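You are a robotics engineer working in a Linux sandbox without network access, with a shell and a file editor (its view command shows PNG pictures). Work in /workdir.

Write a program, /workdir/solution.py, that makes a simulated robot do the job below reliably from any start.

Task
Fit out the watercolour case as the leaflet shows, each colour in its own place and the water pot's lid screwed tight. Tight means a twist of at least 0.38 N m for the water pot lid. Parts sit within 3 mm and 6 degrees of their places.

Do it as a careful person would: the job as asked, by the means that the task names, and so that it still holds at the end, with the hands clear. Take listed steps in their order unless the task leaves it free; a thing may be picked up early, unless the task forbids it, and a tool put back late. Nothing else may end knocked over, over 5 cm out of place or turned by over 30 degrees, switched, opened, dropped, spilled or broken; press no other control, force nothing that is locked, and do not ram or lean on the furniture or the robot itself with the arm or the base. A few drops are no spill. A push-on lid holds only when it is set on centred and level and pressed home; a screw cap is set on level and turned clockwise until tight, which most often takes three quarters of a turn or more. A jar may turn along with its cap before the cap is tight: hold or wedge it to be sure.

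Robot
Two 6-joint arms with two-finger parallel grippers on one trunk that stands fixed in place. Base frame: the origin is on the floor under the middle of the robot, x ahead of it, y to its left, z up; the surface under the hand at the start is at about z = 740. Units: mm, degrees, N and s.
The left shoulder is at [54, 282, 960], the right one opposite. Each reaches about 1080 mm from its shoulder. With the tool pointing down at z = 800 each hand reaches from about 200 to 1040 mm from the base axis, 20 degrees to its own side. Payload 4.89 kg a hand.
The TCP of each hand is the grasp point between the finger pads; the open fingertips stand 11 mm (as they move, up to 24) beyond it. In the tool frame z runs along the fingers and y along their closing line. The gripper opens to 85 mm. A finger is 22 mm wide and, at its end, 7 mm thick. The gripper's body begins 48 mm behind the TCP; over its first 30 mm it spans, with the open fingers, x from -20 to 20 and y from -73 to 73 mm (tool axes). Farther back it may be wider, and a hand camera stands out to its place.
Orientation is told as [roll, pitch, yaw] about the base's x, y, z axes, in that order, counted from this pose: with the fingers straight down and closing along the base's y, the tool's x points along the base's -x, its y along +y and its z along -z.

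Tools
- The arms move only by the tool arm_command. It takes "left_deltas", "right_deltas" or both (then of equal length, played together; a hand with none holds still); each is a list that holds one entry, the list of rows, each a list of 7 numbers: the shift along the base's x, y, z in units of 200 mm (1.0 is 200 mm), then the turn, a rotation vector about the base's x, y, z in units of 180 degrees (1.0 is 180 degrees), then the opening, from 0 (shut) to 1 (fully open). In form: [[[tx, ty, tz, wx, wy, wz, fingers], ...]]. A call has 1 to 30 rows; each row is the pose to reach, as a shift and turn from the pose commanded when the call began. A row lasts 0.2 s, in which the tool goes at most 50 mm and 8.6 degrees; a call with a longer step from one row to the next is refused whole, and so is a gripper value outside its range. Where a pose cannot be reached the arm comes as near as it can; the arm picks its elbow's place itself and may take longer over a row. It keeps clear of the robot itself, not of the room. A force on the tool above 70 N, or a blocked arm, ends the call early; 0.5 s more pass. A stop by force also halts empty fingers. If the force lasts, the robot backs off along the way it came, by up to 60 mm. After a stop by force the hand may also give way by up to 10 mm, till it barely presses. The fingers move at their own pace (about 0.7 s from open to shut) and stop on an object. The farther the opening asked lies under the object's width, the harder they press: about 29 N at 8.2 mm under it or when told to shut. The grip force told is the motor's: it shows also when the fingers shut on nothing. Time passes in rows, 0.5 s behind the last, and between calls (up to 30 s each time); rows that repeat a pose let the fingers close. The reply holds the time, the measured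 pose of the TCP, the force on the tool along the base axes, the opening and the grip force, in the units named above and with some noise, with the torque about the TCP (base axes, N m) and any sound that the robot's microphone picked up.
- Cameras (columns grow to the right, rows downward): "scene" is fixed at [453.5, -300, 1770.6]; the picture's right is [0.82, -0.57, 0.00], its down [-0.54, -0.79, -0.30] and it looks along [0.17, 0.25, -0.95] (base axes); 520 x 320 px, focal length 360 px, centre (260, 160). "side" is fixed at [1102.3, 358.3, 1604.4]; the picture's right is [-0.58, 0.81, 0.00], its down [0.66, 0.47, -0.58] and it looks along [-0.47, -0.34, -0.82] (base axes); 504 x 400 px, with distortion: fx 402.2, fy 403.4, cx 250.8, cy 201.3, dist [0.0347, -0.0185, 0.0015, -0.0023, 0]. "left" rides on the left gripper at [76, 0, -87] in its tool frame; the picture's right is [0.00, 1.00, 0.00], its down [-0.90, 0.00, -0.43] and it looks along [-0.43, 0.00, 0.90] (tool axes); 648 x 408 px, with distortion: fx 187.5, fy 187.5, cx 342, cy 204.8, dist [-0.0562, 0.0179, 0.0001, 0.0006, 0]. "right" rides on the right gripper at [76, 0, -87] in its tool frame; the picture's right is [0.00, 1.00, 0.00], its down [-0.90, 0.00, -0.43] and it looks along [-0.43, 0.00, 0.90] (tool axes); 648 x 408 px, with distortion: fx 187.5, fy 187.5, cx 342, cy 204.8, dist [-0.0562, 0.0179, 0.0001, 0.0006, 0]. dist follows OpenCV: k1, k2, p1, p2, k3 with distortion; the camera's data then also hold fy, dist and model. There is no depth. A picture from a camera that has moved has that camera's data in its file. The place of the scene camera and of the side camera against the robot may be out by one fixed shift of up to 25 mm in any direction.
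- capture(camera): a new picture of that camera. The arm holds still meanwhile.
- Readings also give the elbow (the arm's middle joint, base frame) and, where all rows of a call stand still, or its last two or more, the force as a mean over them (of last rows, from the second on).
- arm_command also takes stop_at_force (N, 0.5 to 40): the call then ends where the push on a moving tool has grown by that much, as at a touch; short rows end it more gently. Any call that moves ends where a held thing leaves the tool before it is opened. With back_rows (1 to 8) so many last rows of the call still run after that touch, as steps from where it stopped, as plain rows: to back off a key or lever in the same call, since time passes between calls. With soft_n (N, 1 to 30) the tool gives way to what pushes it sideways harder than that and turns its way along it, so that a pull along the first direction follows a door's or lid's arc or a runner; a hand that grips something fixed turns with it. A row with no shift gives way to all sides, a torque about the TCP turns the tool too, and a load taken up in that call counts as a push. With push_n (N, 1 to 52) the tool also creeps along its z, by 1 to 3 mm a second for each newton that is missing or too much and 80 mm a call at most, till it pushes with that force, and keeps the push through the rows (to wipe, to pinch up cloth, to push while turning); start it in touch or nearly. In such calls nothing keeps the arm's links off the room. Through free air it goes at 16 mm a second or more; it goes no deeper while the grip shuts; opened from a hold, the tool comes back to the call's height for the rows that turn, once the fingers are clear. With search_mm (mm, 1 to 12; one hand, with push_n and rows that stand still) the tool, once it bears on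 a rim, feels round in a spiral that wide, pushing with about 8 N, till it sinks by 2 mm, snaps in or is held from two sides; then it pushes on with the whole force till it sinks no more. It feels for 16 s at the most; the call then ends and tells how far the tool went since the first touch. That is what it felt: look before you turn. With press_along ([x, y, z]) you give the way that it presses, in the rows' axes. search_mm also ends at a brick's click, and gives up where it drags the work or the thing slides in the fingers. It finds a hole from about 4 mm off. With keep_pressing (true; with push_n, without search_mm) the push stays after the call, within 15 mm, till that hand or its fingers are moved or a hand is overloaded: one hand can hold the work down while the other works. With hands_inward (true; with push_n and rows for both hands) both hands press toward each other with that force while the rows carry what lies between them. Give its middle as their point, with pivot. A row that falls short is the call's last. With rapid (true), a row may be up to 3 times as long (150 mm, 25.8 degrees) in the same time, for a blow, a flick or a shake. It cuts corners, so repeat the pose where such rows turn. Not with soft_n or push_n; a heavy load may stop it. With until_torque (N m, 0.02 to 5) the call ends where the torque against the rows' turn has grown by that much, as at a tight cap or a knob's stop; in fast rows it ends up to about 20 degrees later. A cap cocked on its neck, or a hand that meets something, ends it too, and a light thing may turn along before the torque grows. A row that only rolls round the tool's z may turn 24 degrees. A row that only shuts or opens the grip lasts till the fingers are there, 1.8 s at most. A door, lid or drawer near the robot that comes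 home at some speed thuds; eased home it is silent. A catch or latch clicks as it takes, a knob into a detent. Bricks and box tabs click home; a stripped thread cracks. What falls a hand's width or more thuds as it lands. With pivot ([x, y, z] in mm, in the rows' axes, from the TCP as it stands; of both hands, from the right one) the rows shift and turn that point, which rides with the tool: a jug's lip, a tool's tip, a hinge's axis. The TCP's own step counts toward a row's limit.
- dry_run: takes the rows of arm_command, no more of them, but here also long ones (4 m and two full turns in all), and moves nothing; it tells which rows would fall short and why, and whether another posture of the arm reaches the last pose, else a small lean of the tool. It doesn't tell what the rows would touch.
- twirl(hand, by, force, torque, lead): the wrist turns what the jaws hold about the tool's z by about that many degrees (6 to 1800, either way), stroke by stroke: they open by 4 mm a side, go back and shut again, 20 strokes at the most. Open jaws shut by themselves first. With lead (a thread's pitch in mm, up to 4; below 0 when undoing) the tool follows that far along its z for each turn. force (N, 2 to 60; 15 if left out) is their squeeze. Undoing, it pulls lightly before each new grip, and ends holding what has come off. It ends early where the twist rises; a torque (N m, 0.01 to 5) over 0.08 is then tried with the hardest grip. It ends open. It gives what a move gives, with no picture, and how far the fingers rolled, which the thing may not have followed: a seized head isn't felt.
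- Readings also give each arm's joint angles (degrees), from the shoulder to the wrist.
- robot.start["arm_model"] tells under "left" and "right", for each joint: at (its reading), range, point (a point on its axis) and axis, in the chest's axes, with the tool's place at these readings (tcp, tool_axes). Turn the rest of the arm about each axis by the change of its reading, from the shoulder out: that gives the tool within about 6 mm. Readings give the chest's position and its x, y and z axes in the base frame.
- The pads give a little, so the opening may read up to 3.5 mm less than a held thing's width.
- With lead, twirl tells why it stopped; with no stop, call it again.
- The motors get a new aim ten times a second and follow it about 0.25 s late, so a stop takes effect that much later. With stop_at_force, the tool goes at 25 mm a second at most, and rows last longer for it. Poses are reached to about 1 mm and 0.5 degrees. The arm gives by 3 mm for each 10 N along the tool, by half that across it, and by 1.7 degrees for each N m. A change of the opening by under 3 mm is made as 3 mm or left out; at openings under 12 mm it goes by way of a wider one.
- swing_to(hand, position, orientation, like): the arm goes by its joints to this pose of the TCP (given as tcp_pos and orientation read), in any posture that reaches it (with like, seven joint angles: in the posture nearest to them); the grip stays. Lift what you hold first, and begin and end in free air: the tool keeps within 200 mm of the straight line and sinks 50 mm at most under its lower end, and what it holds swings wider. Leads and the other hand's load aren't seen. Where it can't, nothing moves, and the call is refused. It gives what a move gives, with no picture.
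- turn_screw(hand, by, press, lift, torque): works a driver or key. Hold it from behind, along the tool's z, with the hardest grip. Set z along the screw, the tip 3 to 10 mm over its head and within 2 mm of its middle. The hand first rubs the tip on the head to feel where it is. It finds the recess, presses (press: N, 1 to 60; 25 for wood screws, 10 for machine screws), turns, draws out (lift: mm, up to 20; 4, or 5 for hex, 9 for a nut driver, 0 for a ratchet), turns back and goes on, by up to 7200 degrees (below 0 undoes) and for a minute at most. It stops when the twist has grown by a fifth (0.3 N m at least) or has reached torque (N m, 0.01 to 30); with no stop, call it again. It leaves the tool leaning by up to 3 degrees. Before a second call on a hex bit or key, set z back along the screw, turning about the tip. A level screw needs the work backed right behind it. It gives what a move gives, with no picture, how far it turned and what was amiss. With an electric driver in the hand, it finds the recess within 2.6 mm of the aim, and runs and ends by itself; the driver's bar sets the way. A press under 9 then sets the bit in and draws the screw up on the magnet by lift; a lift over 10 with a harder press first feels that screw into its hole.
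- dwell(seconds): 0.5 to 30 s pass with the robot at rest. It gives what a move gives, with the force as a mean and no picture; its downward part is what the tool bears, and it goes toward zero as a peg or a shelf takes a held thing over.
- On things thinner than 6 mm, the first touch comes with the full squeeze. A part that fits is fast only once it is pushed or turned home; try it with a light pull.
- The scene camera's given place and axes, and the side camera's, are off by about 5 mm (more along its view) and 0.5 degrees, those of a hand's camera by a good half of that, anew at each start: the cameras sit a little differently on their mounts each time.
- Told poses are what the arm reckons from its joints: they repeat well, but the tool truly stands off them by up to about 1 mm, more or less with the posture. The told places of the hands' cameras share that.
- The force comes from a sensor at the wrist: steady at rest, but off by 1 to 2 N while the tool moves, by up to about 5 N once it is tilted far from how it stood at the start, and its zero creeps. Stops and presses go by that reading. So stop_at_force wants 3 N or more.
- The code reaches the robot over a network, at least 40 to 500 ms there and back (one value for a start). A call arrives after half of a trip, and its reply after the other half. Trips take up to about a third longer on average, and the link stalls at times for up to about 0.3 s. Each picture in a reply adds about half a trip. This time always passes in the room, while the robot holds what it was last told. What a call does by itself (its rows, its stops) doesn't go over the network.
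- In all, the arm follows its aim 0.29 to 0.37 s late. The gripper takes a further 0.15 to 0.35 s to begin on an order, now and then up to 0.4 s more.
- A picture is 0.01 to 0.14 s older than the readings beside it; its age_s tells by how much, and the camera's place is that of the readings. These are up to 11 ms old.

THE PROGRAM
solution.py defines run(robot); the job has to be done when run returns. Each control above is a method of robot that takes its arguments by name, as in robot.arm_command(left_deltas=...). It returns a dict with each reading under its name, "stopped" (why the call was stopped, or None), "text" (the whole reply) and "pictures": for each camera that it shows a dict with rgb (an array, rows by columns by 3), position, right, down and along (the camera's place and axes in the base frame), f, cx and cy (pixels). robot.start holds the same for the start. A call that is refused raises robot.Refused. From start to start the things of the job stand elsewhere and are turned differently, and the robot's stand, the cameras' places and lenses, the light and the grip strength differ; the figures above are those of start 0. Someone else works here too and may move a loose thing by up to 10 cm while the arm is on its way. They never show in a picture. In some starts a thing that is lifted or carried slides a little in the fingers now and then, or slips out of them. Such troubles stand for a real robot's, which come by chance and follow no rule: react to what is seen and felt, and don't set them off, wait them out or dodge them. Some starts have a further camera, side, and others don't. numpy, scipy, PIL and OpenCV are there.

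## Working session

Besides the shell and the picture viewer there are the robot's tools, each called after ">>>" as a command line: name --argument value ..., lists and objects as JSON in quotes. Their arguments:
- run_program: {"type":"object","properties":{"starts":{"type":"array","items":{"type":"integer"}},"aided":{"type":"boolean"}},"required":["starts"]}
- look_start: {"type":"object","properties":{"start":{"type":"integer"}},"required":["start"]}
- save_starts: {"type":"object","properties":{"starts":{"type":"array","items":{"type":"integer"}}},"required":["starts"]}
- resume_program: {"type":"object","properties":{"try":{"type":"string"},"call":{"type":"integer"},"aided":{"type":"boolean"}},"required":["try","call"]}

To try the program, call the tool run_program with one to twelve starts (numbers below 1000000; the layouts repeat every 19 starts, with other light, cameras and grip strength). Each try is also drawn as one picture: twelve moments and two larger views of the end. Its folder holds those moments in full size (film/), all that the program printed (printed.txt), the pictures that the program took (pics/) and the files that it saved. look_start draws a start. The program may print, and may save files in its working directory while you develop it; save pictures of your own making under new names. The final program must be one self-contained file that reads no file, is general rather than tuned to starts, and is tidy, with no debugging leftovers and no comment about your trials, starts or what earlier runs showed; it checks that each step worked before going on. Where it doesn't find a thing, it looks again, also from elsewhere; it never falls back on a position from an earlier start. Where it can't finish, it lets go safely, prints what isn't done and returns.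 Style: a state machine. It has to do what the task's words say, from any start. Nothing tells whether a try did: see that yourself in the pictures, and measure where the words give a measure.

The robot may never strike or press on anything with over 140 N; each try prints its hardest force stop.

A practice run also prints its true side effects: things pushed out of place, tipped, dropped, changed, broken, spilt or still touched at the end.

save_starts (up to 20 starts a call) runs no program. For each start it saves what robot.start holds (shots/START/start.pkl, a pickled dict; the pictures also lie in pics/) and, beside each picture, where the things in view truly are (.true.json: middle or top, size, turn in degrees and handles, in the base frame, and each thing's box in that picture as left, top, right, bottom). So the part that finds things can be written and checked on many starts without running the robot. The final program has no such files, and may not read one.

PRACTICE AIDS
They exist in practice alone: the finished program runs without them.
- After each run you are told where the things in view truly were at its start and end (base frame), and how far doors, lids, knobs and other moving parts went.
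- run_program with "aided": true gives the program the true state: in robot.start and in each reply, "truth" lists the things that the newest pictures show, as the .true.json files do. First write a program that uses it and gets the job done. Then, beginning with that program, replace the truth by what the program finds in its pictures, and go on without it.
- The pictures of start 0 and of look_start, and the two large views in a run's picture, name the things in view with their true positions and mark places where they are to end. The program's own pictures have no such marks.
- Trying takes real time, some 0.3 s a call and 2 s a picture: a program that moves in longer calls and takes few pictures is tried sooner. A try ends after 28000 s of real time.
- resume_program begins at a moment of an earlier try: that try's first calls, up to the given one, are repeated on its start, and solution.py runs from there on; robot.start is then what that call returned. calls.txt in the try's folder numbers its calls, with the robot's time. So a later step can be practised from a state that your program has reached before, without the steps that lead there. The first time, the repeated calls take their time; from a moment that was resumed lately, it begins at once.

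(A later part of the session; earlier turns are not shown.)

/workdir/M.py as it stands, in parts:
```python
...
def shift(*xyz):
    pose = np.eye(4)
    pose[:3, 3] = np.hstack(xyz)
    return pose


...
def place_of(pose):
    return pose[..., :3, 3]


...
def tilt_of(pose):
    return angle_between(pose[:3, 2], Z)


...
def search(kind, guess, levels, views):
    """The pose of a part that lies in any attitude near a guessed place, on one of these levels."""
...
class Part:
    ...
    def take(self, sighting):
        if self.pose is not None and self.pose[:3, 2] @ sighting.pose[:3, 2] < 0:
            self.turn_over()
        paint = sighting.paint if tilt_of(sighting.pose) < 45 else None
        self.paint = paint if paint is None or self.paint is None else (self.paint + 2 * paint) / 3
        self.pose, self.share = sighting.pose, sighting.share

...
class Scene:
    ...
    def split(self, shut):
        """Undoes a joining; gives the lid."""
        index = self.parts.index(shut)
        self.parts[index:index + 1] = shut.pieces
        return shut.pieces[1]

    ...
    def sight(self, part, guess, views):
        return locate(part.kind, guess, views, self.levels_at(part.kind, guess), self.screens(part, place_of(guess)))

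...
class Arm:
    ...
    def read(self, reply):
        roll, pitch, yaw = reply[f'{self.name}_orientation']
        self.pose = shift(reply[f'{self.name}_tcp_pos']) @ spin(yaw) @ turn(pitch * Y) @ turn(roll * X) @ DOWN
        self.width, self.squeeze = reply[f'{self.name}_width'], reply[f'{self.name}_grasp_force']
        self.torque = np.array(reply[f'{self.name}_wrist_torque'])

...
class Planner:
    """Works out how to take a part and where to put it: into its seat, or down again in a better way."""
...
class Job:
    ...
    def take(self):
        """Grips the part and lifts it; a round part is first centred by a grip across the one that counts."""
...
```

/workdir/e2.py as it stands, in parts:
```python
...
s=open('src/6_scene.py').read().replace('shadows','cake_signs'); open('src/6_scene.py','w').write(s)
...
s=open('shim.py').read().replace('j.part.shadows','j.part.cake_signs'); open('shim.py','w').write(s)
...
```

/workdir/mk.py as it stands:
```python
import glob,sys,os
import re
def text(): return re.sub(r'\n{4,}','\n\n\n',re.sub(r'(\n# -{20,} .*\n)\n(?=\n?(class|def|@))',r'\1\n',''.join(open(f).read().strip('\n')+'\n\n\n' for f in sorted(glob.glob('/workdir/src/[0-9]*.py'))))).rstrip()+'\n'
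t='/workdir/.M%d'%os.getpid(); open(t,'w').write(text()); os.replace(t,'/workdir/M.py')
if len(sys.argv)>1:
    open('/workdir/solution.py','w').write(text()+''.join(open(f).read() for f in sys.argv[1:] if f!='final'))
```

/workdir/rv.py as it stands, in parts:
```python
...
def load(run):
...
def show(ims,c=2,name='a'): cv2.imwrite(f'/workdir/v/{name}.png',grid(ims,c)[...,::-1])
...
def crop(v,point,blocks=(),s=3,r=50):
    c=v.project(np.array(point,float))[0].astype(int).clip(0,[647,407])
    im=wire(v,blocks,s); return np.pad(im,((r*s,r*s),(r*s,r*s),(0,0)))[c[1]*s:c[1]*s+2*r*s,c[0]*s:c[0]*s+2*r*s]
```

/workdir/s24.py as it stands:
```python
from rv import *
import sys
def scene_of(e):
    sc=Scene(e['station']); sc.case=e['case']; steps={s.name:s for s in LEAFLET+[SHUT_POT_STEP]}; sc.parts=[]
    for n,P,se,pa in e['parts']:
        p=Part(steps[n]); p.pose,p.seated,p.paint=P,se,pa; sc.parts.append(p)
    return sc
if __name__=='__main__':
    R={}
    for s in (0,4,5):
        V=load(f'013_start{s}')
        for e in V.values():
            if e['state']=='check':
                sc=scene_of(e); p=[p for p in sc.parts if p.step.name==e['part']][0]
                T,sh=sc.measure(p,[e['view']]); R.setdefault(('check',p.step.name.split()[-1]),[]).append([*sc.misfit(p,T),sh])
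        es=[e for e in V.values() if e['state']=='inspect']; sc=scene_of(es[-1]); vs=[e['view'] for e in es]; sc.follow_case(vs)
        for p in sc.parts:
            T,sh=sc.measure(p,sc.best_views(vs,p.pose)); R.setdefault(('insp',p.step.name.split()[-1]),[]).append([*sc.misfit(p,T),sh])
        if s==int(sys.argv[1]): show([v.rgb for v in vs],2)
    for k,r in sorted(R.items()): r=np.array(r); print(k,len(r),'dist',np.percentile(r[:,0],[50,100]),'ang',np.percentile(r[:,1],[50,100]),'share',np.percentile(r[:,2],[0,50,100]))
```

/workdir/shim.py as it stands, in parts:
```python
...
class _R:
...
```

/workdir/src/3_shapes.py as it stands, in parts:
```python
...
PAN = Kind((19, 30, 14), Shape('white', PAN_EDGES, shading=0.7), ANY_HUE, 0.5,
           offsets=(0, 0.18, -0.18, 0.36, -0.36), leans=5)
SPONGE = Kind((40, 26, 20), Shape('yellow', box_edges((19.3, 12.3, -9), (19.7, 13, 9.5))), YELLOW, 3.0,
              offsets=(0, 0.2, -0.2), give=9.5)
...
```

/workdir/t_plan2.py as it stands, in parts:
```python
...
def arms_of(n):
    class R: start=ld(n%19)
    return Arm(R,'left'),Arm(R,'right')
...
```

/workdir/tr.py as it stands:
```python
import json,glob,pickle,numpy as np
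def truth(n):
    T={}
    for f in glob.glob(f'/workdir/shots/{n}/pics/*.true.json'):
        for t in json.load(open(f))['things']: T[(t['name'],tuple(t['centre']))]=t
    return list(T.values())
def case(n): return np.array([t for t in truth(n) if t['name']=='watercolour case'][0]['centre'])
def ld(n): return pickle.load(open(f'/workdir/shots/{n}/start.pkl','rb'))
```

View /workdir/v/a.png

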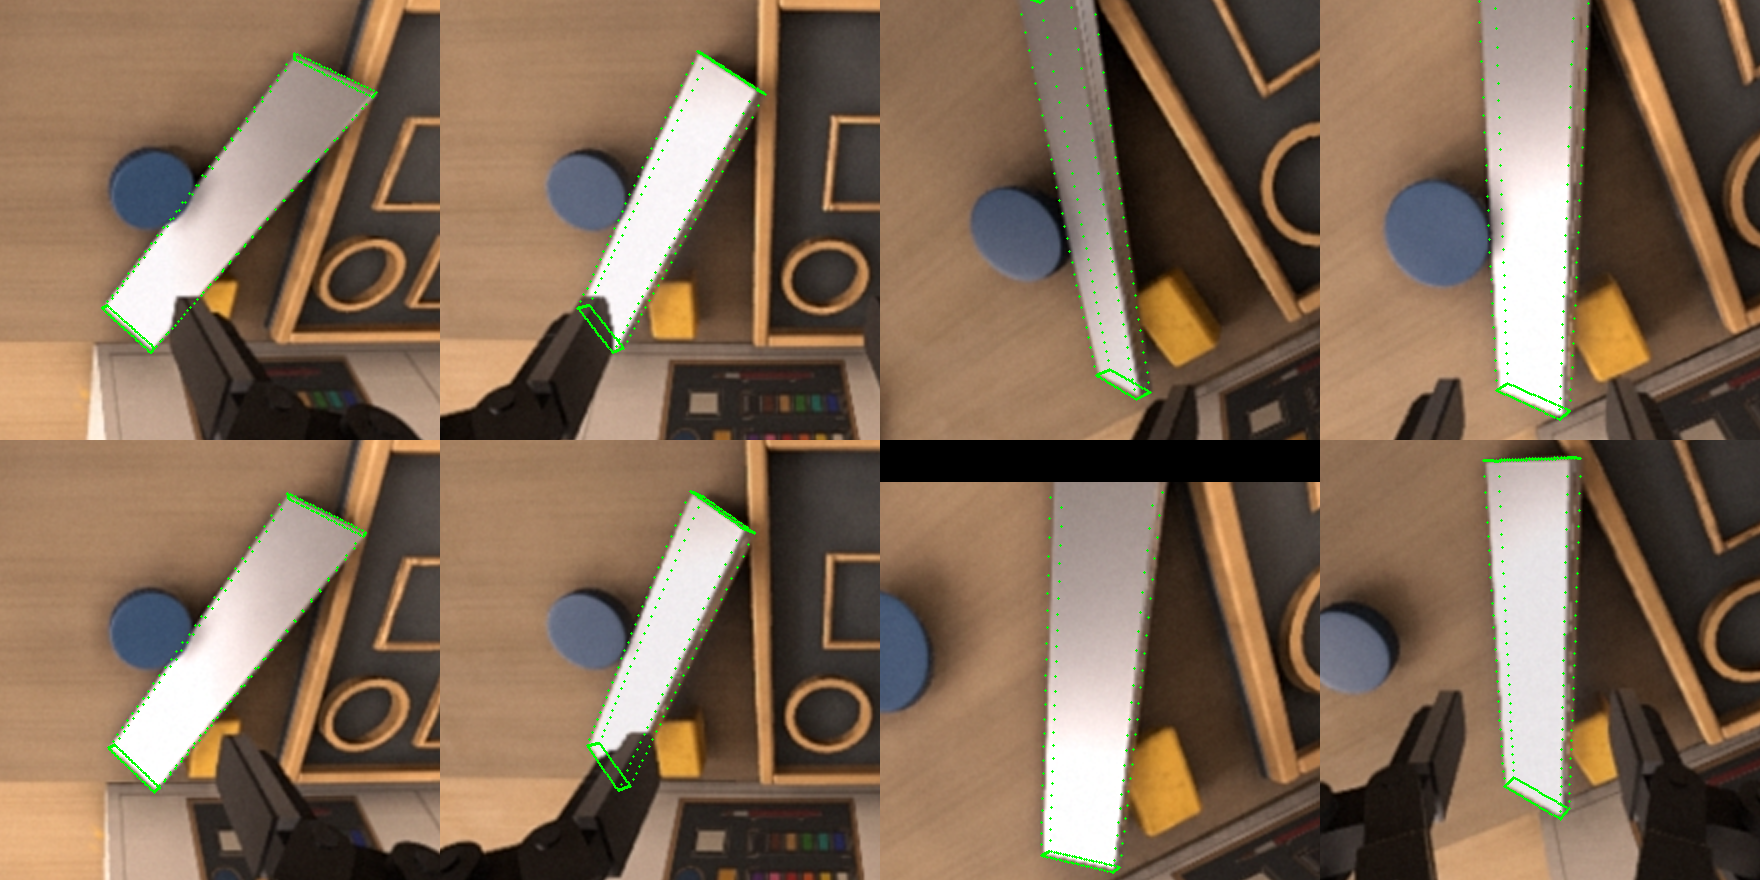

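```bash
cd /workdir && export OMP_NUM_THREADS=1 && cat > s72.py <<'E'
from s24 import *
from t_plan2 import arms_of
V=load('026_start117')
for ns in ((120,122),(303,305)):
    sc=scene_of(V[ns[0]]); vs=[V[n]['view'] for n in ns]; p=sc.parts[1]; p.take(sc.sight(p,p.pose,vs))
    sp=[q for q in sc.parts if q.kind is SPONGE][0]; sp.pose=shift(779.5,-160,759.1)
    arms=arms_of(117)
    for way in (Planner.direct,Planner.topple,Planner.detour,Planner.nudge):
        t0=time.time(); pl=way(Planner(sc,arms,p),p.pose); print(way.__name__,pl and (pl.arm.name,pl.grip.pose[:3,3]),'%.1f'%(time.time()-t0))
E
python s72.py
```

```text
direct None 0.0
topple None 0.0
detour None 2.8
nudge None 0.1
direct None 0.0
topple None 0.0
detour None 1.9
nudge None 0.1
```

```bash
cd /workdir && export OMP_NUM_THREADS=1 && cat > chaos.py <<'E'


# ======== dev: let go of parts on the way, to exercise the recovery
_ac=_R.arm_command; _done={}; _rng=[]
def _chaos(s,**k):
    j=_S['job']; h='left' if 'left_deltas' in k else 'right'; rows=k[h+'_deltas'][0]
    if not _rng: _rng.append(np.random.default_rng(int(np.asarray(s.start['pictures']['scene']['rgb']).sum())))
    g=_rng[0]
    if _S['state']=='bring' and j.holding and h==j.plan.arm.name and len(k)==1 and len(rows)>5 and j.part.step.name not in _done:
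        _done[j.part.step.name]=1
        if g.random()<(0.15 if j.part.kind is PAN else 0.8):
            n=int(g.integers(1,len(rows)-3)); rows=[list(r) for r in rows[:n+3]]
            for r in rows[n:]: r[6]=min(1,(j.plan.grip.width+14)/85)
            r=dict(_ac(s,**{h+'_deltas':[rows]})); r['stopped']='TEST DROP'; return r
    return _ac(s,**k)
_R.arm_command=_chaos
E
python mk.py shim.py chaos.py && python -c "import solution" && rm -f log.txt; python -c "
import pickle; d=pickle.load(open('shots/0/start.pkl','rb')); print(d['pictures'].keys())"
```

```text
dict_keys(['scene', 'right', 'left', 'side'])
```

>>> run_program --starts '[212,213,214,215,216,217,218,219]' --aided true

```text
start 212: the program ran to its end; ended at 426 s after 295 calls; force stops 0; side effects: none; picture: runs/027_start212/film.png
truly, at the start (base frame, mm): watercolour case middle [715.0, 40.0, 760.0], turned -90.0 degrees; pan rail middle [769.0, -318.0, 753.0], turned -5.0 degrees; white paint pan middle [563.0, 455.0, 756.0], turned -105.0 degrees; yellow paint pan middle [674.0, 359.0, 756.0], turned -149.0 degrees; orange paint pan middle [714.0, 226.0, 756.0], turned 18.0 degrees; red paint pan middle [547.0, 187.0, 756.0], turned 54.0 degrees; pink paint pan middle [693.0, 543.0, 747.0], turned 124.0 degrees; purple paint pan middle [792.0, 297.0, 756.0], turned 131.0 degrees; pan rail middle [650.0, -245.0, 753.0], turned -90.0 degrees; blue paint pan middle [792.0, 249.0, 756.0], turned 84.0 degrees; teal paint pan middle [590.0, 385.0, 756.0], turned -94.0 degrees; green paint pan middle [792.0, 372.0, 756.0], turned 171.0 degrees; beige paint pan middle [522.0, 343.0, 751.0], turned -33.0 degrees; brown paint pan middle [745.0, 479.0, 752.0], turned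 121.0 degrees; black paint pan middle [734.0, 294.0, 756.0], turned -141.0 degrees; china mixing dish middle [734.0, -394.0, 756.0], turned 128.0 degrees
truly, at the end (base frame, mm): watercolour case middle [715.0, 40.0, 760.0], turned -90.0 degrees; pan rail middle [764.0, -88.0, 771.0], turned 48.0 degrees; white paint pan middle [563.0, 455.0, 756.0], turned -105.0 degrees; yellow paint pan middle [674.0, 359.0, 756.0], turned -149.0 degrees; orange paint pan middle [714.0, 226.0, 756.0], turned 18.0 degrees; red paint pan middle [547.0, 187.0, 756.0], turned 54.0 degrees; pink paint pan middle [693.0, 543.0, 747.0], turned 124.0 degrees; purple paint pan middle [792.0, 297.0, 756.0], turned 130.0 degrees; pan rail middle [650.0, -245.0, 753.0], turned -90.0 degrees; blue paint pan middle [792.0, 249.0, 756.0], turned 83.0 degrees; teal paint pan middle [590.0, 385.0, 756.0], turned -94.0 degrees; green paint pan middle [792.0, 372.0, 756.0], turned 171.0 degrees; beige paint pan middle [522.0, 343.0, 751.0], turned -33.0 degrees; brown paint pan middle [745.0, 479.0, 752.0], turned 121.0 degrees; black paint pan middle [734.0, 294.0, 756.0], turned -141.0 degrees; china mixing dish middle [734.0, -394.0, 756.0], turned 128.0 degrees
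Setback with the back rail: TEST DROP
Not done: back rail, front rail, white pan, yellow pan, orange pan, red pan, pink pan, purple pan, blue pan, teal pan, green pan, beige pan, brown pan, black pan, sponge, dish, water pot, lid, brush.
t 425.8 cpu 78

start 213: the program ran to its end; ended at 1821 s after 824 calls; force stops 0; side effects: none; picture: runs/027_start213/film.png
truly, at the start (base frame, mm): watercolour case middle [815.0, -10.0, 760.0], turned -90.0 degrees; pan rail middle [669.0, -364.0, 753.0], turned -111.0 degrees; white paint pan middle [720.0, 412.0, 756.0], turned -85.0 degrees; yellow paint pan middle [873.0, 264.0, 756.0], turned 173.0 degrees; orange paint pan middle [799.0, 218.0, 756.0], turned 79.0 degrees; red paint pan middle [620.0, 106.0, 749.0], turned -19.0 degrees; pink paint pan middle [703.0, 475.0, 747.0], turned -4.0 degrees; purple paint pan middle [727.0, 239.0, 756.0], turned -117.0 degrees; pan rail middle [750.0, -295.0, 753.0], turned -90.0 degrees; blue paint pan middle [668.0, 174.0, 756.0], turned -102.0 degrees; teal paint pan middle [724.0, 333.0, 756.0], turned 140.0 degrees; green paint pan middle [822.0, 445.0, 747.0], turned 78.0 degrees; beige paint pan middle [759.0, 455.0, 747.0], turned 67.0 degrees; brown paint pan middle [649.0, 237.0, 756.0], turned -16.0 degrees; black paint pan middle [685.0, 299.0, 756.0], turned -2.0 degrees; china mixing dish middle [891.0, -422.0, 756.0], turned 9.0 degrees
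truly, at the end (base frame, mm): watercolour case middle [812.0, -13.0, 760.0], turned -91.0 degrees; pan rail middle [798.0, 44.0, 761.0], turned -91.0 degrees; white paint pan middle [859.0, 106.0, 767.0], turned -91.0 degrees; yellow paint pan middle [859.0, 80.0, 767.0], turned 89.0 degrees; orange paint pan middle [858.0, 54.0, 767.0], turned 89.0 degrees; red paint pan middle [858.0, 29.0, 767.0], turned 89.0 degrees; pink paint pan middle [857.0, 3.0, 767.0], turned -91.0 degrees; purple paint pan middle [857.0, -23.0, 767.0], turned -91.0 degrees; pan rail middle [858.0, 42.0, 761.0], turned 89.0 degrees; blue paint pan middle [798.0, 108.0, 767.0], turned -91.0 degrees; teal paint pan middle [799.0, 83.0, 767.0], turned 89.0 degrees; green paint pan middle [797.0, 57.0, 767.0], turned 89.0 degrees; beige paint pan middle [797.0, 31.0, 767.0], turned 89.0 degrees; brown paint pan middle [797.0, 6.0, 767.0], turned -91.0 degrees; black paint pan middle [797.0, -20.0, 767.0], turned -91.0 degrees; china mixing dish middle [794.0, -100.0, 764.0], turned 89.0 degrees
Setback with the back rail: TEST DROP
Setback with the front rail: TEST DROP
Setback with the front rail: no way to take it
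Setback with the front rail: no way to take it
Setback with the front rail: no way to take it
Setback with the front rail: no way to take it
Setback with the sponge: TEST DROP
Setback with the front rail: no way to take it
Setback with the front rail: no way to take it
Setback with the front rail: no way to take it
Setback with the front rail: no way to take it
Setback with the front rail: no way to take it
Setback with the front rail: no way to take it
Setback with the front rail: no way to take it
Setback with the front rail: no way to take it
Setback with the front rail: no way to take it
Setback with the front rail: no way to take it
Setback with the water pot: TEST DROP
Setback with the red pan: TEST DROP
The case is fitted out.
t 1821.1 cpu 174

start 214: the program ran to its end; ended at 1550 s after 733 calls; force stops 0; side effects: none; picture: runs/027_start214/film.png
truly, at the start (base frame, mm): watercolour case middle [715.0, -10.0, 760.0], turned -90.0 degrees; pan rail middle [580.0, -295.0, 753.0], turned -90.0 degrees; white paint pan middle [521.0, 423.0, 749.0], turned 50.0 degrees; yellow paint pan middle [803.0, 366.0, 756.0], turned -88.0 degrees; orange paint pan middle [732.0, 408.0, 756.0], turned 140.0 degrees; red paint pan middle [770.0, 252.0, 756.0], turned -141.0 degrees; pink paint pan middle [593.0, 351.0, 756.0], turned -55.0 degrees; purple paint pan middle [702.0, 329.0, 756.0], turned -47.0 degrees; pan rail middle [650.0, -295.0, 753.0], turned -90.0 degrees; blue paint pan middle [696.0, 266.0, 756.0], turned 67.0 degrees; teal paint pan middle [531.0, 94.0, 752.0], turned -112.0 degrees; green paint pan middle [532.0, 312.0, 753.0], turned 43.0 degrees; beige paint pan middle [740.0, 497.0, 747.0], turned 74.0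 degrees; brown paint pan middle [571.0, 475.0, 747.0], turned 94.0 degrees; black paint pan middle [626.0, 444.0, 749.0], turned -133.0 degrees; china mixing dish middle [669.0, -434.0, 756.0], turned 24.0 degrees
truly, at the end (base frame, mm): watercolour case middle [713.0, -9.0, 760.0], turned -89.0 degrees; pan rail middle [696.0, 47.0, 761.0], turned -89.0 degrees; white paint pan middle [757.0, 112.0, 767.0], turned 91.0 degrees; yellow paint pan middle [756.0, 86.0, 767.0], turned -90.0 degrees; orange paint pan middle [757.0, 61.0, 767.0], turned 91.0 degrees; red paint pan middle [758.0, 34.0, 767.0], turned -89.0 degrees; pink paint pan middle [757.0, 9.0, 767.0], turned -90.0 degrees; purple paint pan middle [757.0, -16.0, 767.0], turned -89.0 degrees; pan rail middle [757.0, 48.0, 761.0], turned -89.0 degrees; blue paint pan middle [695.0, 111.0, 767.0], turned 91.0 degrees; teal paint pan middle [696.0, 86.0, 767.0], turned -89.0 degrees; green paint pan middle [696.0, 60.0, 767.0], turned 91.0 degrees; beige paint pan middle [696.0, 34.0, 767.0], turned 91.0 degrees; brown paint pan middle [696.0, 9.0, 767.0], turned 91.0 degrees; black paint pan middle [697.0, -18.0, 767.0], turned 91.0 degrees; china mixing dish middle [697.0, -97.0, 764.0], turned 90.0 degrees
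Setback with the back rail: TEST DROP
Setback with the orange pan: TEST DROP
Setback with the dish: TEST DROP
Setback with the lid: TEST DROP
Setback with the shut water pot: TEST DROP
The case is fitted out.
t 1550.2 cpu 55

start 215: the program ran to its end; ended at 1330 s after 797 calls; force stops 0; side effects: none; picture: runs/027_start215/film.png
truly, at the start (base frame, mm): watercolour case middle [815.0, 40.0, 760.0], turned -90.0 degrees; pan rail middle [680.0, -245.0, 753.0], turned -90.0 degrees; white paint pan middle [827.0, 382.0, 756.0], turned 87.0 degrees; yellow paint pan middle [739.0, 523.0, 747.0], turned -63.0 degrees; orange paint pan middle [881.0, 486.0, 749.0], turned -15.0 degrees; red paint pan middle [632.0, 156.0, 753.0], turned -67.0 degrees; pink paint pan middle [641.0, 460.0, 756.0], turned 59.0 degrees; purple paint pan middle [629.0, 329.0, 752.0], turned 38.0 degrees; pan rail middle [760.0, -350.0, 753.0], turned 69.0 degrees; blue paint pan middle [692.0, 176.0, 756.0], turned -149.0 degrees; teal paint pan middle [816.0, 442.0, 756.0], turned 136.0 degrees; green paint pan middle [903.0, 361.0, 756.0], turned -177.0 degrees; beige paint pan middle [715.0, 339.0, 756.0], turned 79.0 degrees; brown paint pan middle [814.0, 283.0, 756.0], turned -79.0 degrees; black paint pan middle [877.0, 427.0, 756.0], turned 136.0 degrees; china mixing dish middle [861.0, -372.0, 756.0], turned -63.0 degrees
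truly, at the end (base frame, mm): watercolour case middle [815.0, 40.0, 760.0], turned -90.0 degrees; pan rail middle [860.0, 96.0, 761.0], turned -90.0 degrees; white paint pan middle [860.0, 161.0, 767.0], turned 90.0 degrees; yellow paint pan middle [860.0, 135.0, 767.0], turned -90.0 degrees; orange paint pan middle [860.0, 108.0, 767.0], turned 90.0 degrees; red paint pan middle [695.0, 111.0, 756.0], turned -111.0 degrees; pink paint pan middle [641.0, 460.0, 756.0], turned 59.0 degrees; purple paint pan middle [629.0, 329.0, 752.0], turned 37.0 degrees; pan rail middle [799.0, 95.0, 761.0], turned 90.0 degrees; blue paint pan middle [805.0, 359.0, 756.0], turned -180.0 degrees; teal paint pan middle [816.0, 442.0, 756.0], turned 136.0 degrees; green paint pan middle [903.0, 361.0, 756.0], turned -177.0 degrees; beige paint pan middle [715.0, 339.0, 756.0], turned 79.0 degrees; brown paint pan middle [814.0, 283.0, 756.0], turned -79.0 degrees; black paint pan middle [877.0, 427.0, 756.0], turned 136.0 degrees; china mixing dish middle [861.0, -372.0, 756.0], turned -63.0 degrees
Setback with the back rail: TEST DROP
Setback with the back rail: it does not lie in its seat
Setback with the back rail: it is not where it was seen
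Setback with the back rail: no way to take it
Setback with the back rail: no way to take it
Setback with the back rail: no way to take it
Setback with the back rail: no way to take it
Setback with the red pan: TEST DROP
Setback with the red pan: no way to take it
Setback with the red pan: no way to take it
Setback with the brush: TEST DROP
Setback with the red pan: no way to take it
Setback with the red pan: no way to take it
Setback with the red pan: no way to take it
Setback with the red pan: no way to take it
Setback with the red pan: no way to take it
Setback with the red pan: no way to take it
Setback with the red pan: no way to take it
Setback with the red pan: no way to take it
Setback with the red pan: no way to take it
Setback with the red pan: no way to take it
Setback with the red pan: no way to take it
Setback with the red pan: no way to take it
Setback with the red pan: no way to take it
Setback with the red pan: no way to take it
Setback with the red pan: no way to take it
Setback with the red pan: no way to take it
Setback with the red pan: no way to take it
Setback with the red pan: no way to take it
Setback with the red pan: no way to take it
Setback with the red pan: no way to take it
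Setback with the red pan: no way to take it
Setback with the red pan: no way to take it
Setback with the red pan: no way to take it
Setback with the red pan: no way to take it
Setback with the red pan: no way to take it
Setback with the red pan: no way to take it
Setback with the red pan: no way to take it
Setback with the red pan: no way to take it
Setback with the red pan: no way to take it
Not done: red pan, pink pan, purple pan, blue pan, teal pan, green pan, beige pan, brown pan, black pan, sponge, dish, water pot, lid, brush.
t 1330.4 cpu 356

start 216: the program ran to its end; ended at 1481 s after 903 calls; force stops 0; side effects: palette lid on the floor; picture: runs/027_start216/film.png
truly, at the start (base frame, mm): watercolour case middle [665.0, -10.0, 760.0], turned -90.0 degrees; pan rail middle [530.0, -295.0, 753.0], turned -90.0 degrees; white paint pan middle [769.0, 186.0, 756.0], turned -101.0 degrees; yellow paint pan middle [561.0, 343.0, 756.0], turned 6.0 degrees; orange paint pan middle [663.0, 409.0, 756.0], turned 30.0 degrees; red paint pan middle [561.0, 229.0, 756.0], turned 69.0 degrees; pink paint pan middle [500.0, 329.0, 756.0], turned -80.0 degrees; purple paint pan middle [616.0, 425.0, 754.0], turned -129.0 degrees; pan rail middle [600.0, -295.0, 753.0], turned -90.0 degrees; blue paint pan middle [630.0, 274.0, 756.0], turned -84.0 degrees; teal paint pan middle [485.0, 285.0, 754.0], turned -120.0 degrees; green paint pan middle [553.0, 439.0, 747.0], turned -176.0 degrees; beige paint pan middle [728.0, 411.0, 756.0], turned -81.0 degrees; brown paint pan middle [672.0, 462.0, 747.0], turned 157.0 degrees; black paint pan middle [722.0, 318.0, 756.0], turned -87.0 degrees; china mixing dish middle [673.0, -409.0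, 756.0], turned -30.0 degrees
truly, at the end (base frame, mm): watercolour case middle [665.0, -10.0, 760.0], turned -90.0 degrees; pan rail middle [710.0, 46.0, 761.0], turned -90.0 degrees; white paint pan middle [710.0, 111.0, 767.0], turned 90.0 degrees; yellow paint pan middle [710.0, 85.0, 767.0], turned -89.0 degrees; orange paint pan middle [709.0, 59.0, 767.0], turned -90.0 degrees; red paint pan middle [710.0, 32.0, 767.0], turned 90.0 degrees; pink paint pan middle [710.0, 7.0, 767.0], turned -90.0 degrees; purple paint pan middle [710.0, -19.0, 767.0], turned 90.0 degrees; pan rail middle [649.0, 46.0, 761.0], turned -90.0 degrees; blue paint pan middle [649.0, 110.0, 767.0], turned -90.0 degrees; teal paint pan middle [649.0, 85.0, 767.0], turned 90.0 degrees; green paint pan middle [650.0, 58.0, 767.0], turned -90.0 degrees; beige paint pan middle [649.0, 33.0, 767.0], turned -90.0 degrees; brown paint pan middle [649.0, 6.0, 767.0], turned 90.0 degrees; black paint pan middle [649.0, -19.0, 767.0], turned -90.0 degrees; china mixing dish middle [649.0, -98.0, 764.0], turned 90.0 degrees
Setback with the back rail: TEST DROP
Setback with the back rail: it does not go into its seat
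Setback with the front rail: TEST DROP
Setback with the front rail: no way to take it
Setback with the dish: TEST DROP
Setback with the yellow pan: TEST DROP
Setback with the yellow pan: stopped in row 3 (left hand): the held thing left the tool; the commanded pose is now the measured one
Setback with the orange pan: the grip missed
Setback with the red pan: TEST DROP
Setback with the teal pan: TEST DROP
Setback with the sponge: TEST DROP
Setback with the water pot: TEST DROP
Setback with the lid: TEST DROP
Not done: lid, brush.
t 1481.1 cpu 109

start 217: the program ran to its end; ended at 1376 s after 689 calls; force stops 0; side effects: none; picture: runs/027_start217/film.png
truly, at the start (base frame, mm): watercolour case middle [815.0, 40.0, 760.0], turned -90.0 degrees; pan rail middle [689.0, -296.0, 753.0], turned -96.0 degrees; white paint pan middle [645.0, 433.0, 756.0], turned 141.0 degrees; yellow paint pan middle [679.0, 158.0, 756.0], turned -103.0 degrees; orange paint pan middle [897.0, 227.0, 756.0], turned 104.0 degrees; red paint pan middle [728.0, 279.0, 756.0], turned -137.0 degrees; pink paint pan middle [753.0, 348.0, 756.0], turned -176.0 degrees; purple paint pan middle [866.0, 372.0, 756.0], turned -109.0 degrees; pan rail middle [750.0, -245.0, 753.0], turned -90.0 degrees; blue paint pan middle [799.0, 329.0, 756.0], turned 176.0 degrees; teal paint pan middle [837.0, 476.0, 754.0], turned -45.0 degrees; green paint pan middle [647.0, 271.0, 756.0], turned 167.0 degrees; beige paint pan middle [643.0, 488.0, 747.0], turned 81.0 degrees; brown paint pan middle [628.0, 319.0, 747.0], turned 0.0 degrees; black paint pan middle [890.0, 433.0, 756.0], turned -13.0 degrees; china mixing dish middle [831.0, -351.0, 756.0], turned 100.0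 degrees
truly, at the end (base frame, mm): watercolour case middle [814.0, 40.0, 760.0], turned -90.0 degrees; pan rail middle [799.0, 96.0, 761.0], turned -90.0 degrees; white paint pan middle [858.0, 161.0, 767.0], turned 90.0 degrees; yellow paint pan middle [859.0, 135.0, 767.0], turned -90.0 degrees; orange paint pan middle [859.0, 109.0, 767.0], turned 91.0 degrees; red paint pan middle [860.0, 83.0, 767.0], turned -90.0 degrees; pink paint pan middle [860.0, 58.0, 767.0], turned 91.0 degrees; purple paint pan middle [860.0, 31.0, 767.0], turned -90.0 degrees; pan rail middle [859.0, 96.0, 761.0], turned -90.0 degrees; blue paint pan middle [798.0, 160.0, 767.0], turned 90.0 degrees; teal paint pan middle [799.0, 134.0, 767.0], turned -90.0 degrees; green paint pan middle [799.0, 109.0, 767.0], turned 91.0 degrees; beige paint pan middle [799.0, 83.0, 767.0], turned 90.0 degrees; brown paint pan middle [799.0, 58.0, 767.0], turned -89.0 degrees; black paint pan middle [799.0, 32.0, 767.0], turned -89.0 degrees; china mixing dish middle [798.0, -48.0, 764.0], turned -90.0 degrees
Setback with the back rail: TEST DROP
Setback with the back rail: it is not where it was seen
Setback with the yellow pan: TEST DROP
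Setback with the sponge: TEST DROP
Setback with the dish: TEST DROP
Setback with the water pot: TEST DROP
Setback with the lid: TEST DROP
Setback with the shut water pot: TEST DROP
The case is fitted out.
t 1375.8 cpu 55

start 218: the program ran to its end; ended at 1621 s after 988 calls; force stops 0; side effects: none; picture: runs/027_start218/film.png
truly, at the start (base frame, mm): watercolour case middle [715.0, -160.0, 760.0], turned -90.0 degrees; pan rail middle [580.0, -445.0, 753.0], turned -90.0 degrees; white paint pan middle [772.0, 132.0, 756.0], turned 115.0 degrees; yellow paint pan middle [625.0, 41.0, 756.0], turned 71.0 degrees; orange paint pan middle [738.0, 343.0, 747.0], turned 170.0 degrees; red paint pan middle [571.0, 54.0, 756.0], turned 5.0 degrees; pink paint pan middle [523.0, 137.0, 749.0], turned 36.0 degrees; purple paint pan middle [734.0, 63.0, 756.0], turned 133.0 degrees; pan rail middle [650.0, -445.0, 753.0], turned -90.0 degrees; blue paint pan middle [564.0, -20.0, 756.0], turned -173.0 degrees; teal paint pan middle [739.0, 209.0, 756.0], turned 30.0 degrees; green paint pan middle [595.0, 157.0, 756.0], turned -168.0 degrees; beige paint pan middle [701.0, 156.0, 756.0], turned -125.0 degrees; brown paint pan middle [559.0, 264.0, 756.0], turned -137.0 degrees; black paint pan middle [519.0, 203.0, 749.0], turned -94.0 degrees; china mixing dish middle [782.0, -423.0, 756.0], turned 121.0 degrees
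truly, at the end (base frame, mm): watercolour case middle [715.0, -160.0, 760.0], turned -90.0 degrees; pan rail middle [700.0, -105.0, 761.0], turned -90.0 degrees; white paint pan middle [760.0, -39.0, 767.0], turned 90.0 degrees; yellow paint pan middle [760.0, -66.0, 767.0], turned 91.0 degrees; orange paint pan middle [760.0, -91.0, 767.0], turned 89.0 degrees; red paint pan middle [760.0, -117.0, 767.0], turned 90.0 degrees; pink paint pan middle [760.0, -143.0, 767.0], turned -90.0 degrees; purple paint pan middle [760.0, -169.0, 767.0], turned 90.0 degrees; pan rail middle [760.0, -104.0, 761.0], turned -90.0 degrees; blue paint pan middle [700.0, -40.0, 767.0], turned -90.0 degrees; teal paint pan middle [700.0, -66.0, 767.0], turned -90.0 degrees; green paint pan middle [700.0, -92.0, 767.0], turned -90.0 degrees; beige paint pan middle [700.0, -118.0, 767.0], turned -90.0 degrees; brown paint pan middle [700.0, -144.0, 767.0], turned -90.0 degrees; black paint pan middle [700.0, -169.0, 767.0], turned 90.0 degrees; china mixing dish middle [698.0, -248.0, 764.0], turned 90.0 degrees
Setback with the back rail: TEST DROP
Setback with the front rail: stopped in row 8 (right hand): the held thing left the tool; the commanded pose is now the measured one
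Setback with the front rail: no way to take it
Setback with the brush: TEST DROP
Setback with the yellow pan: TEST DROP
Setback with the red pan: it does not go into its seat
Setback with the red pan: stopped in row 3 (left hand): the held thing left the tool; the commanded pose is now the measured one
Setback with the teal pan: TEST DROP
Setback with the sponge: TEST DROP
Setback with the dish: TEST DROP
Setback with the water pot: TEST DROP
Setback with the lid: TEST DROP
Setback with the shut water pot: TEST DROP
The case is fitted out.
t 1620.5 cpu 117

start 219: the program ran to its end; ended at 2339 s after 1177 calls; force stops 0; side effects: none; picture: runs/027_start219/film.png
truly, at the start (base frame, mm): watercolour case middle [665.0, 40.0, 760.0], turned -90.0 degrees; pan rail middle [499.0, -294.0, 753.0], turned -101.0 degrees; white paint pan middle [563.0, 464.0, 756.0], turned 34.0 degrees; yellow paint pan middle [651.0, 393.0, 756.0], turned 106.0 degrees; orange paint pan middle [591.0, 516.0, 747.0], turned -18.0 degrees; red paint pan middle [642.0, 344.0, 756.0], turned 117.0 degrees; pink paint pan middle [493.0, 386.0, 756.0], turned 163.0 degrees; purple paint pan middle [745.0, 545.0, 747.0], turned -87.0 degrees; pan rail middle [606.0, -349.0, 753.0], turned 75.0 degrees; blue paint pan middle [514.0, 437.0, 756.0], turned -167.0 degrees; teal paint pan middle [690.0, 515.0, 747.0], turned -84.0 degrees; green paint pan middle [579.0, 340.0, 756.0], turned -12.0 degrees; beige paint pan middle [601.0, 273.0, 756.0], turned -161.0 degrees; brown paint pan middle [724.0, 462.0, 756.0], turned 33.0 degrees; black paint pan middle [513.0, 197.0, 756.0], turned -79.0 degrees; china mixing dish middle [728.0, -377.0, 756.0],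 turned -120.0 degrees
truly, at the end (base frame, mm): watercolour case middle [664.0, 40.0, 760.0], turned -90.0 degrees; pan rail middle [709.0, 96.0, 761.0], turned -90.0 degrees; white paint pan middle [709.0, 161.0, 767.0], turned 91.0 degrees; yellow paint pan middle [710.0, 135.0, 767.0], turned 90.0 degrees; orange paint pan middle [709.0, 109.0, 767.0], turned -90.0 degrees; red paint pan middle [709.0, 83.0, 767.0], turned 90.0 degrees; pink paint pan middle [709.0, 58.0, 767.0], turned 90.0 degrees; purple paint pan middle [710.0, 32.0, 767.0], turned -90.0 degrees; pan rail middle [648.0, 96.0, 761.0], turned 90.0 degrees; blue paint pan middle [648.0, 160.0, 767.0], turned 90.0 degrees; teal paint pan middle [648.0, 134.0, 767.0], turned -89.0 degrees; green paint pan middle [649.0, 109.0, 767.0], turned -90.0 degrees; beige paint pan middle [648.0, 83.0, 767.0], turned -89.0 degrees; brown paint pan middle [648.0, 57.0, 767.0], turned 90.0 degrees; black paint pan middle [648.0, 31.0, 767.0], turned -89.0 degrees; china mixing dish middle [647.0, -48.0, 764.0], turned 90.0 degrees
Setback with the back rail: TEST DROP
Setback with the front rail: TEST DROP
Setback with the front rail: it is not where it was seen
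Setback with the front rail: no way to take it
Setback with the sponge: TEST DROP
Setback with the front rail: no way to take it
Setback with the white pan: the grip missed
Setback with the white pan: the grip missed
Setback with the white pan: the grip missed
Setback with the white pan: the grip missed
Setback with the white pan: it is not where it was seen
Setback with the white pan: it is not where it was seen
Setback with the white pan: it is not where it was seen
Setback with the white pan: no way to take it
Setback with the white pan: no way to take it
Setback with the white pan: no way to take it
Setback with the white pan: no way to take it
Setback with the white pan: no way to take it
Setback with the white pan: no way to take it
Setback with the pink pan: TEST DROP
Setback with the black pan: TEST DROP
Setback with the white pan: TEST DROP
Setback with the white pan: no way to take it
Setback with the black pan: no way to take it
Setback with the white pan: no way to take it
Setback with the white pan: no way to take it
Setback with the black pan: stopped in row 6 (left hand): the held thing left the tool; the commanded pose is now the measured one
Setback with the dish: TEST DROP
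Setback with the dish: it does not go into its seat
Setback with the water pot: TEST DROP
Setback with the lid: TEST DROP
Setback with the shut water pot: TEST DROP
Setback with the shut water pot: stopped in row 5 (right hand): the held thing left the tool; the commanded pose is now the measured one
The case is fitted out.
t 2338.7 cpu 262
```

```bash
cd /workdir && export OMP_NUM_THREADS=1
cat > s73.py <<'E'
from s24 import *
import re
def after(run,pat,k=0,m=4):
    """views following the k-th log line matching pat"""
    L=open(f'runs/{run}/log.txt').read().split('\n'); i=[j for j,l in enumerate(L) if re.search(pat,l)][k]
    return [int(re.search(r'#(\d+)',l).group(1)) for l in L[i:] if re.search(r'#\d+ pic',l)][:m]
def tr(e,name): return [(t['centre'],t['tilt'],t['yaw']) for t in e['truth'] if name in t['name']]
def P(T): return 'None' if T is None else '(%.1f %.1f %.1f t%.0f x%s)'%(*place_of(T),tilt_of(T),T[:3,0].round(2))
if __name__=='__main__':
  ims=[]
  for s,k,name in ((212,0,'back rail'),(213,1,'front rail'),(215,0,'back rail'),(216,1,'front rail'),(217,0,'back rail'),(218,1,'front rail'),(219,1,'front rail')):
    run=f'027_start{s}'; V=load(run); ns=after(run,'SETBACK (TEST|stopped)',k,5)
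    e=V[ns[0]]; T=[t for t in tr(e,'rail') if t[0][2]>753.5 and t[1]>1] or tr(e,'rail'); print(s,ns,T,[P(p[1]) for p in V[ns[4]]['parts'] if p[0]==name])
    ims+=[crop(V[n]['view'],T[0][0],s=2,r=90) for n in (ns[0],ns[2])]
  show(ims,4)
E
python s73.py
```

```text
212 [88, 90, 92, 94, 97] [([764.0, -88.0, 771.0], 0, 48.0), ([650.0, -245.0, 753.0], 0, -90.0)] ['None']
213 [134, 136, 138, 140, 143] [([729.0, -173.0, 769.0], 12, -99.0)] ['(859.0 55.8 760.0 t1 x[ 0.03  1.   -0.  ])']
215 [89, 91, 93, 95, 97] [([781.0, -5.0, 766.0], 1, -91.0), ([760.0, -350.0, 753.0], 0, 69.0)] ['(782.0 -4.7 766.5 t1 x[0.01 1.   0.01])']
216 [177, 179, 181, 183, 185] [([621.0, -159.0, 771.0], 2, -88.0)] ['None']
217 [88, 90, 92, 94, 97] [([689.0, -296.0, 753.0], 0, -96.0), ([767.0, -219.0, 753.0], 0, -71.0)] ['(767.3 -217.9 752.9 t0 x[-0.32  0.95  0.  ])']
218 [130, 132, 134, 136, 138] [([627.0, -314.0, 771.0], 13, -88.0)] ['(524.5 -228.8 778.5 t108 x[-0.02  1.   -0.07])']
219 [133, 135, 137, 139, 142] [([649.0, 86.0, 764.0], 2, 90.0)] ['(812.2 -240.5 744.2 t180 x[-0.55  0.84 -0.  ])']
```

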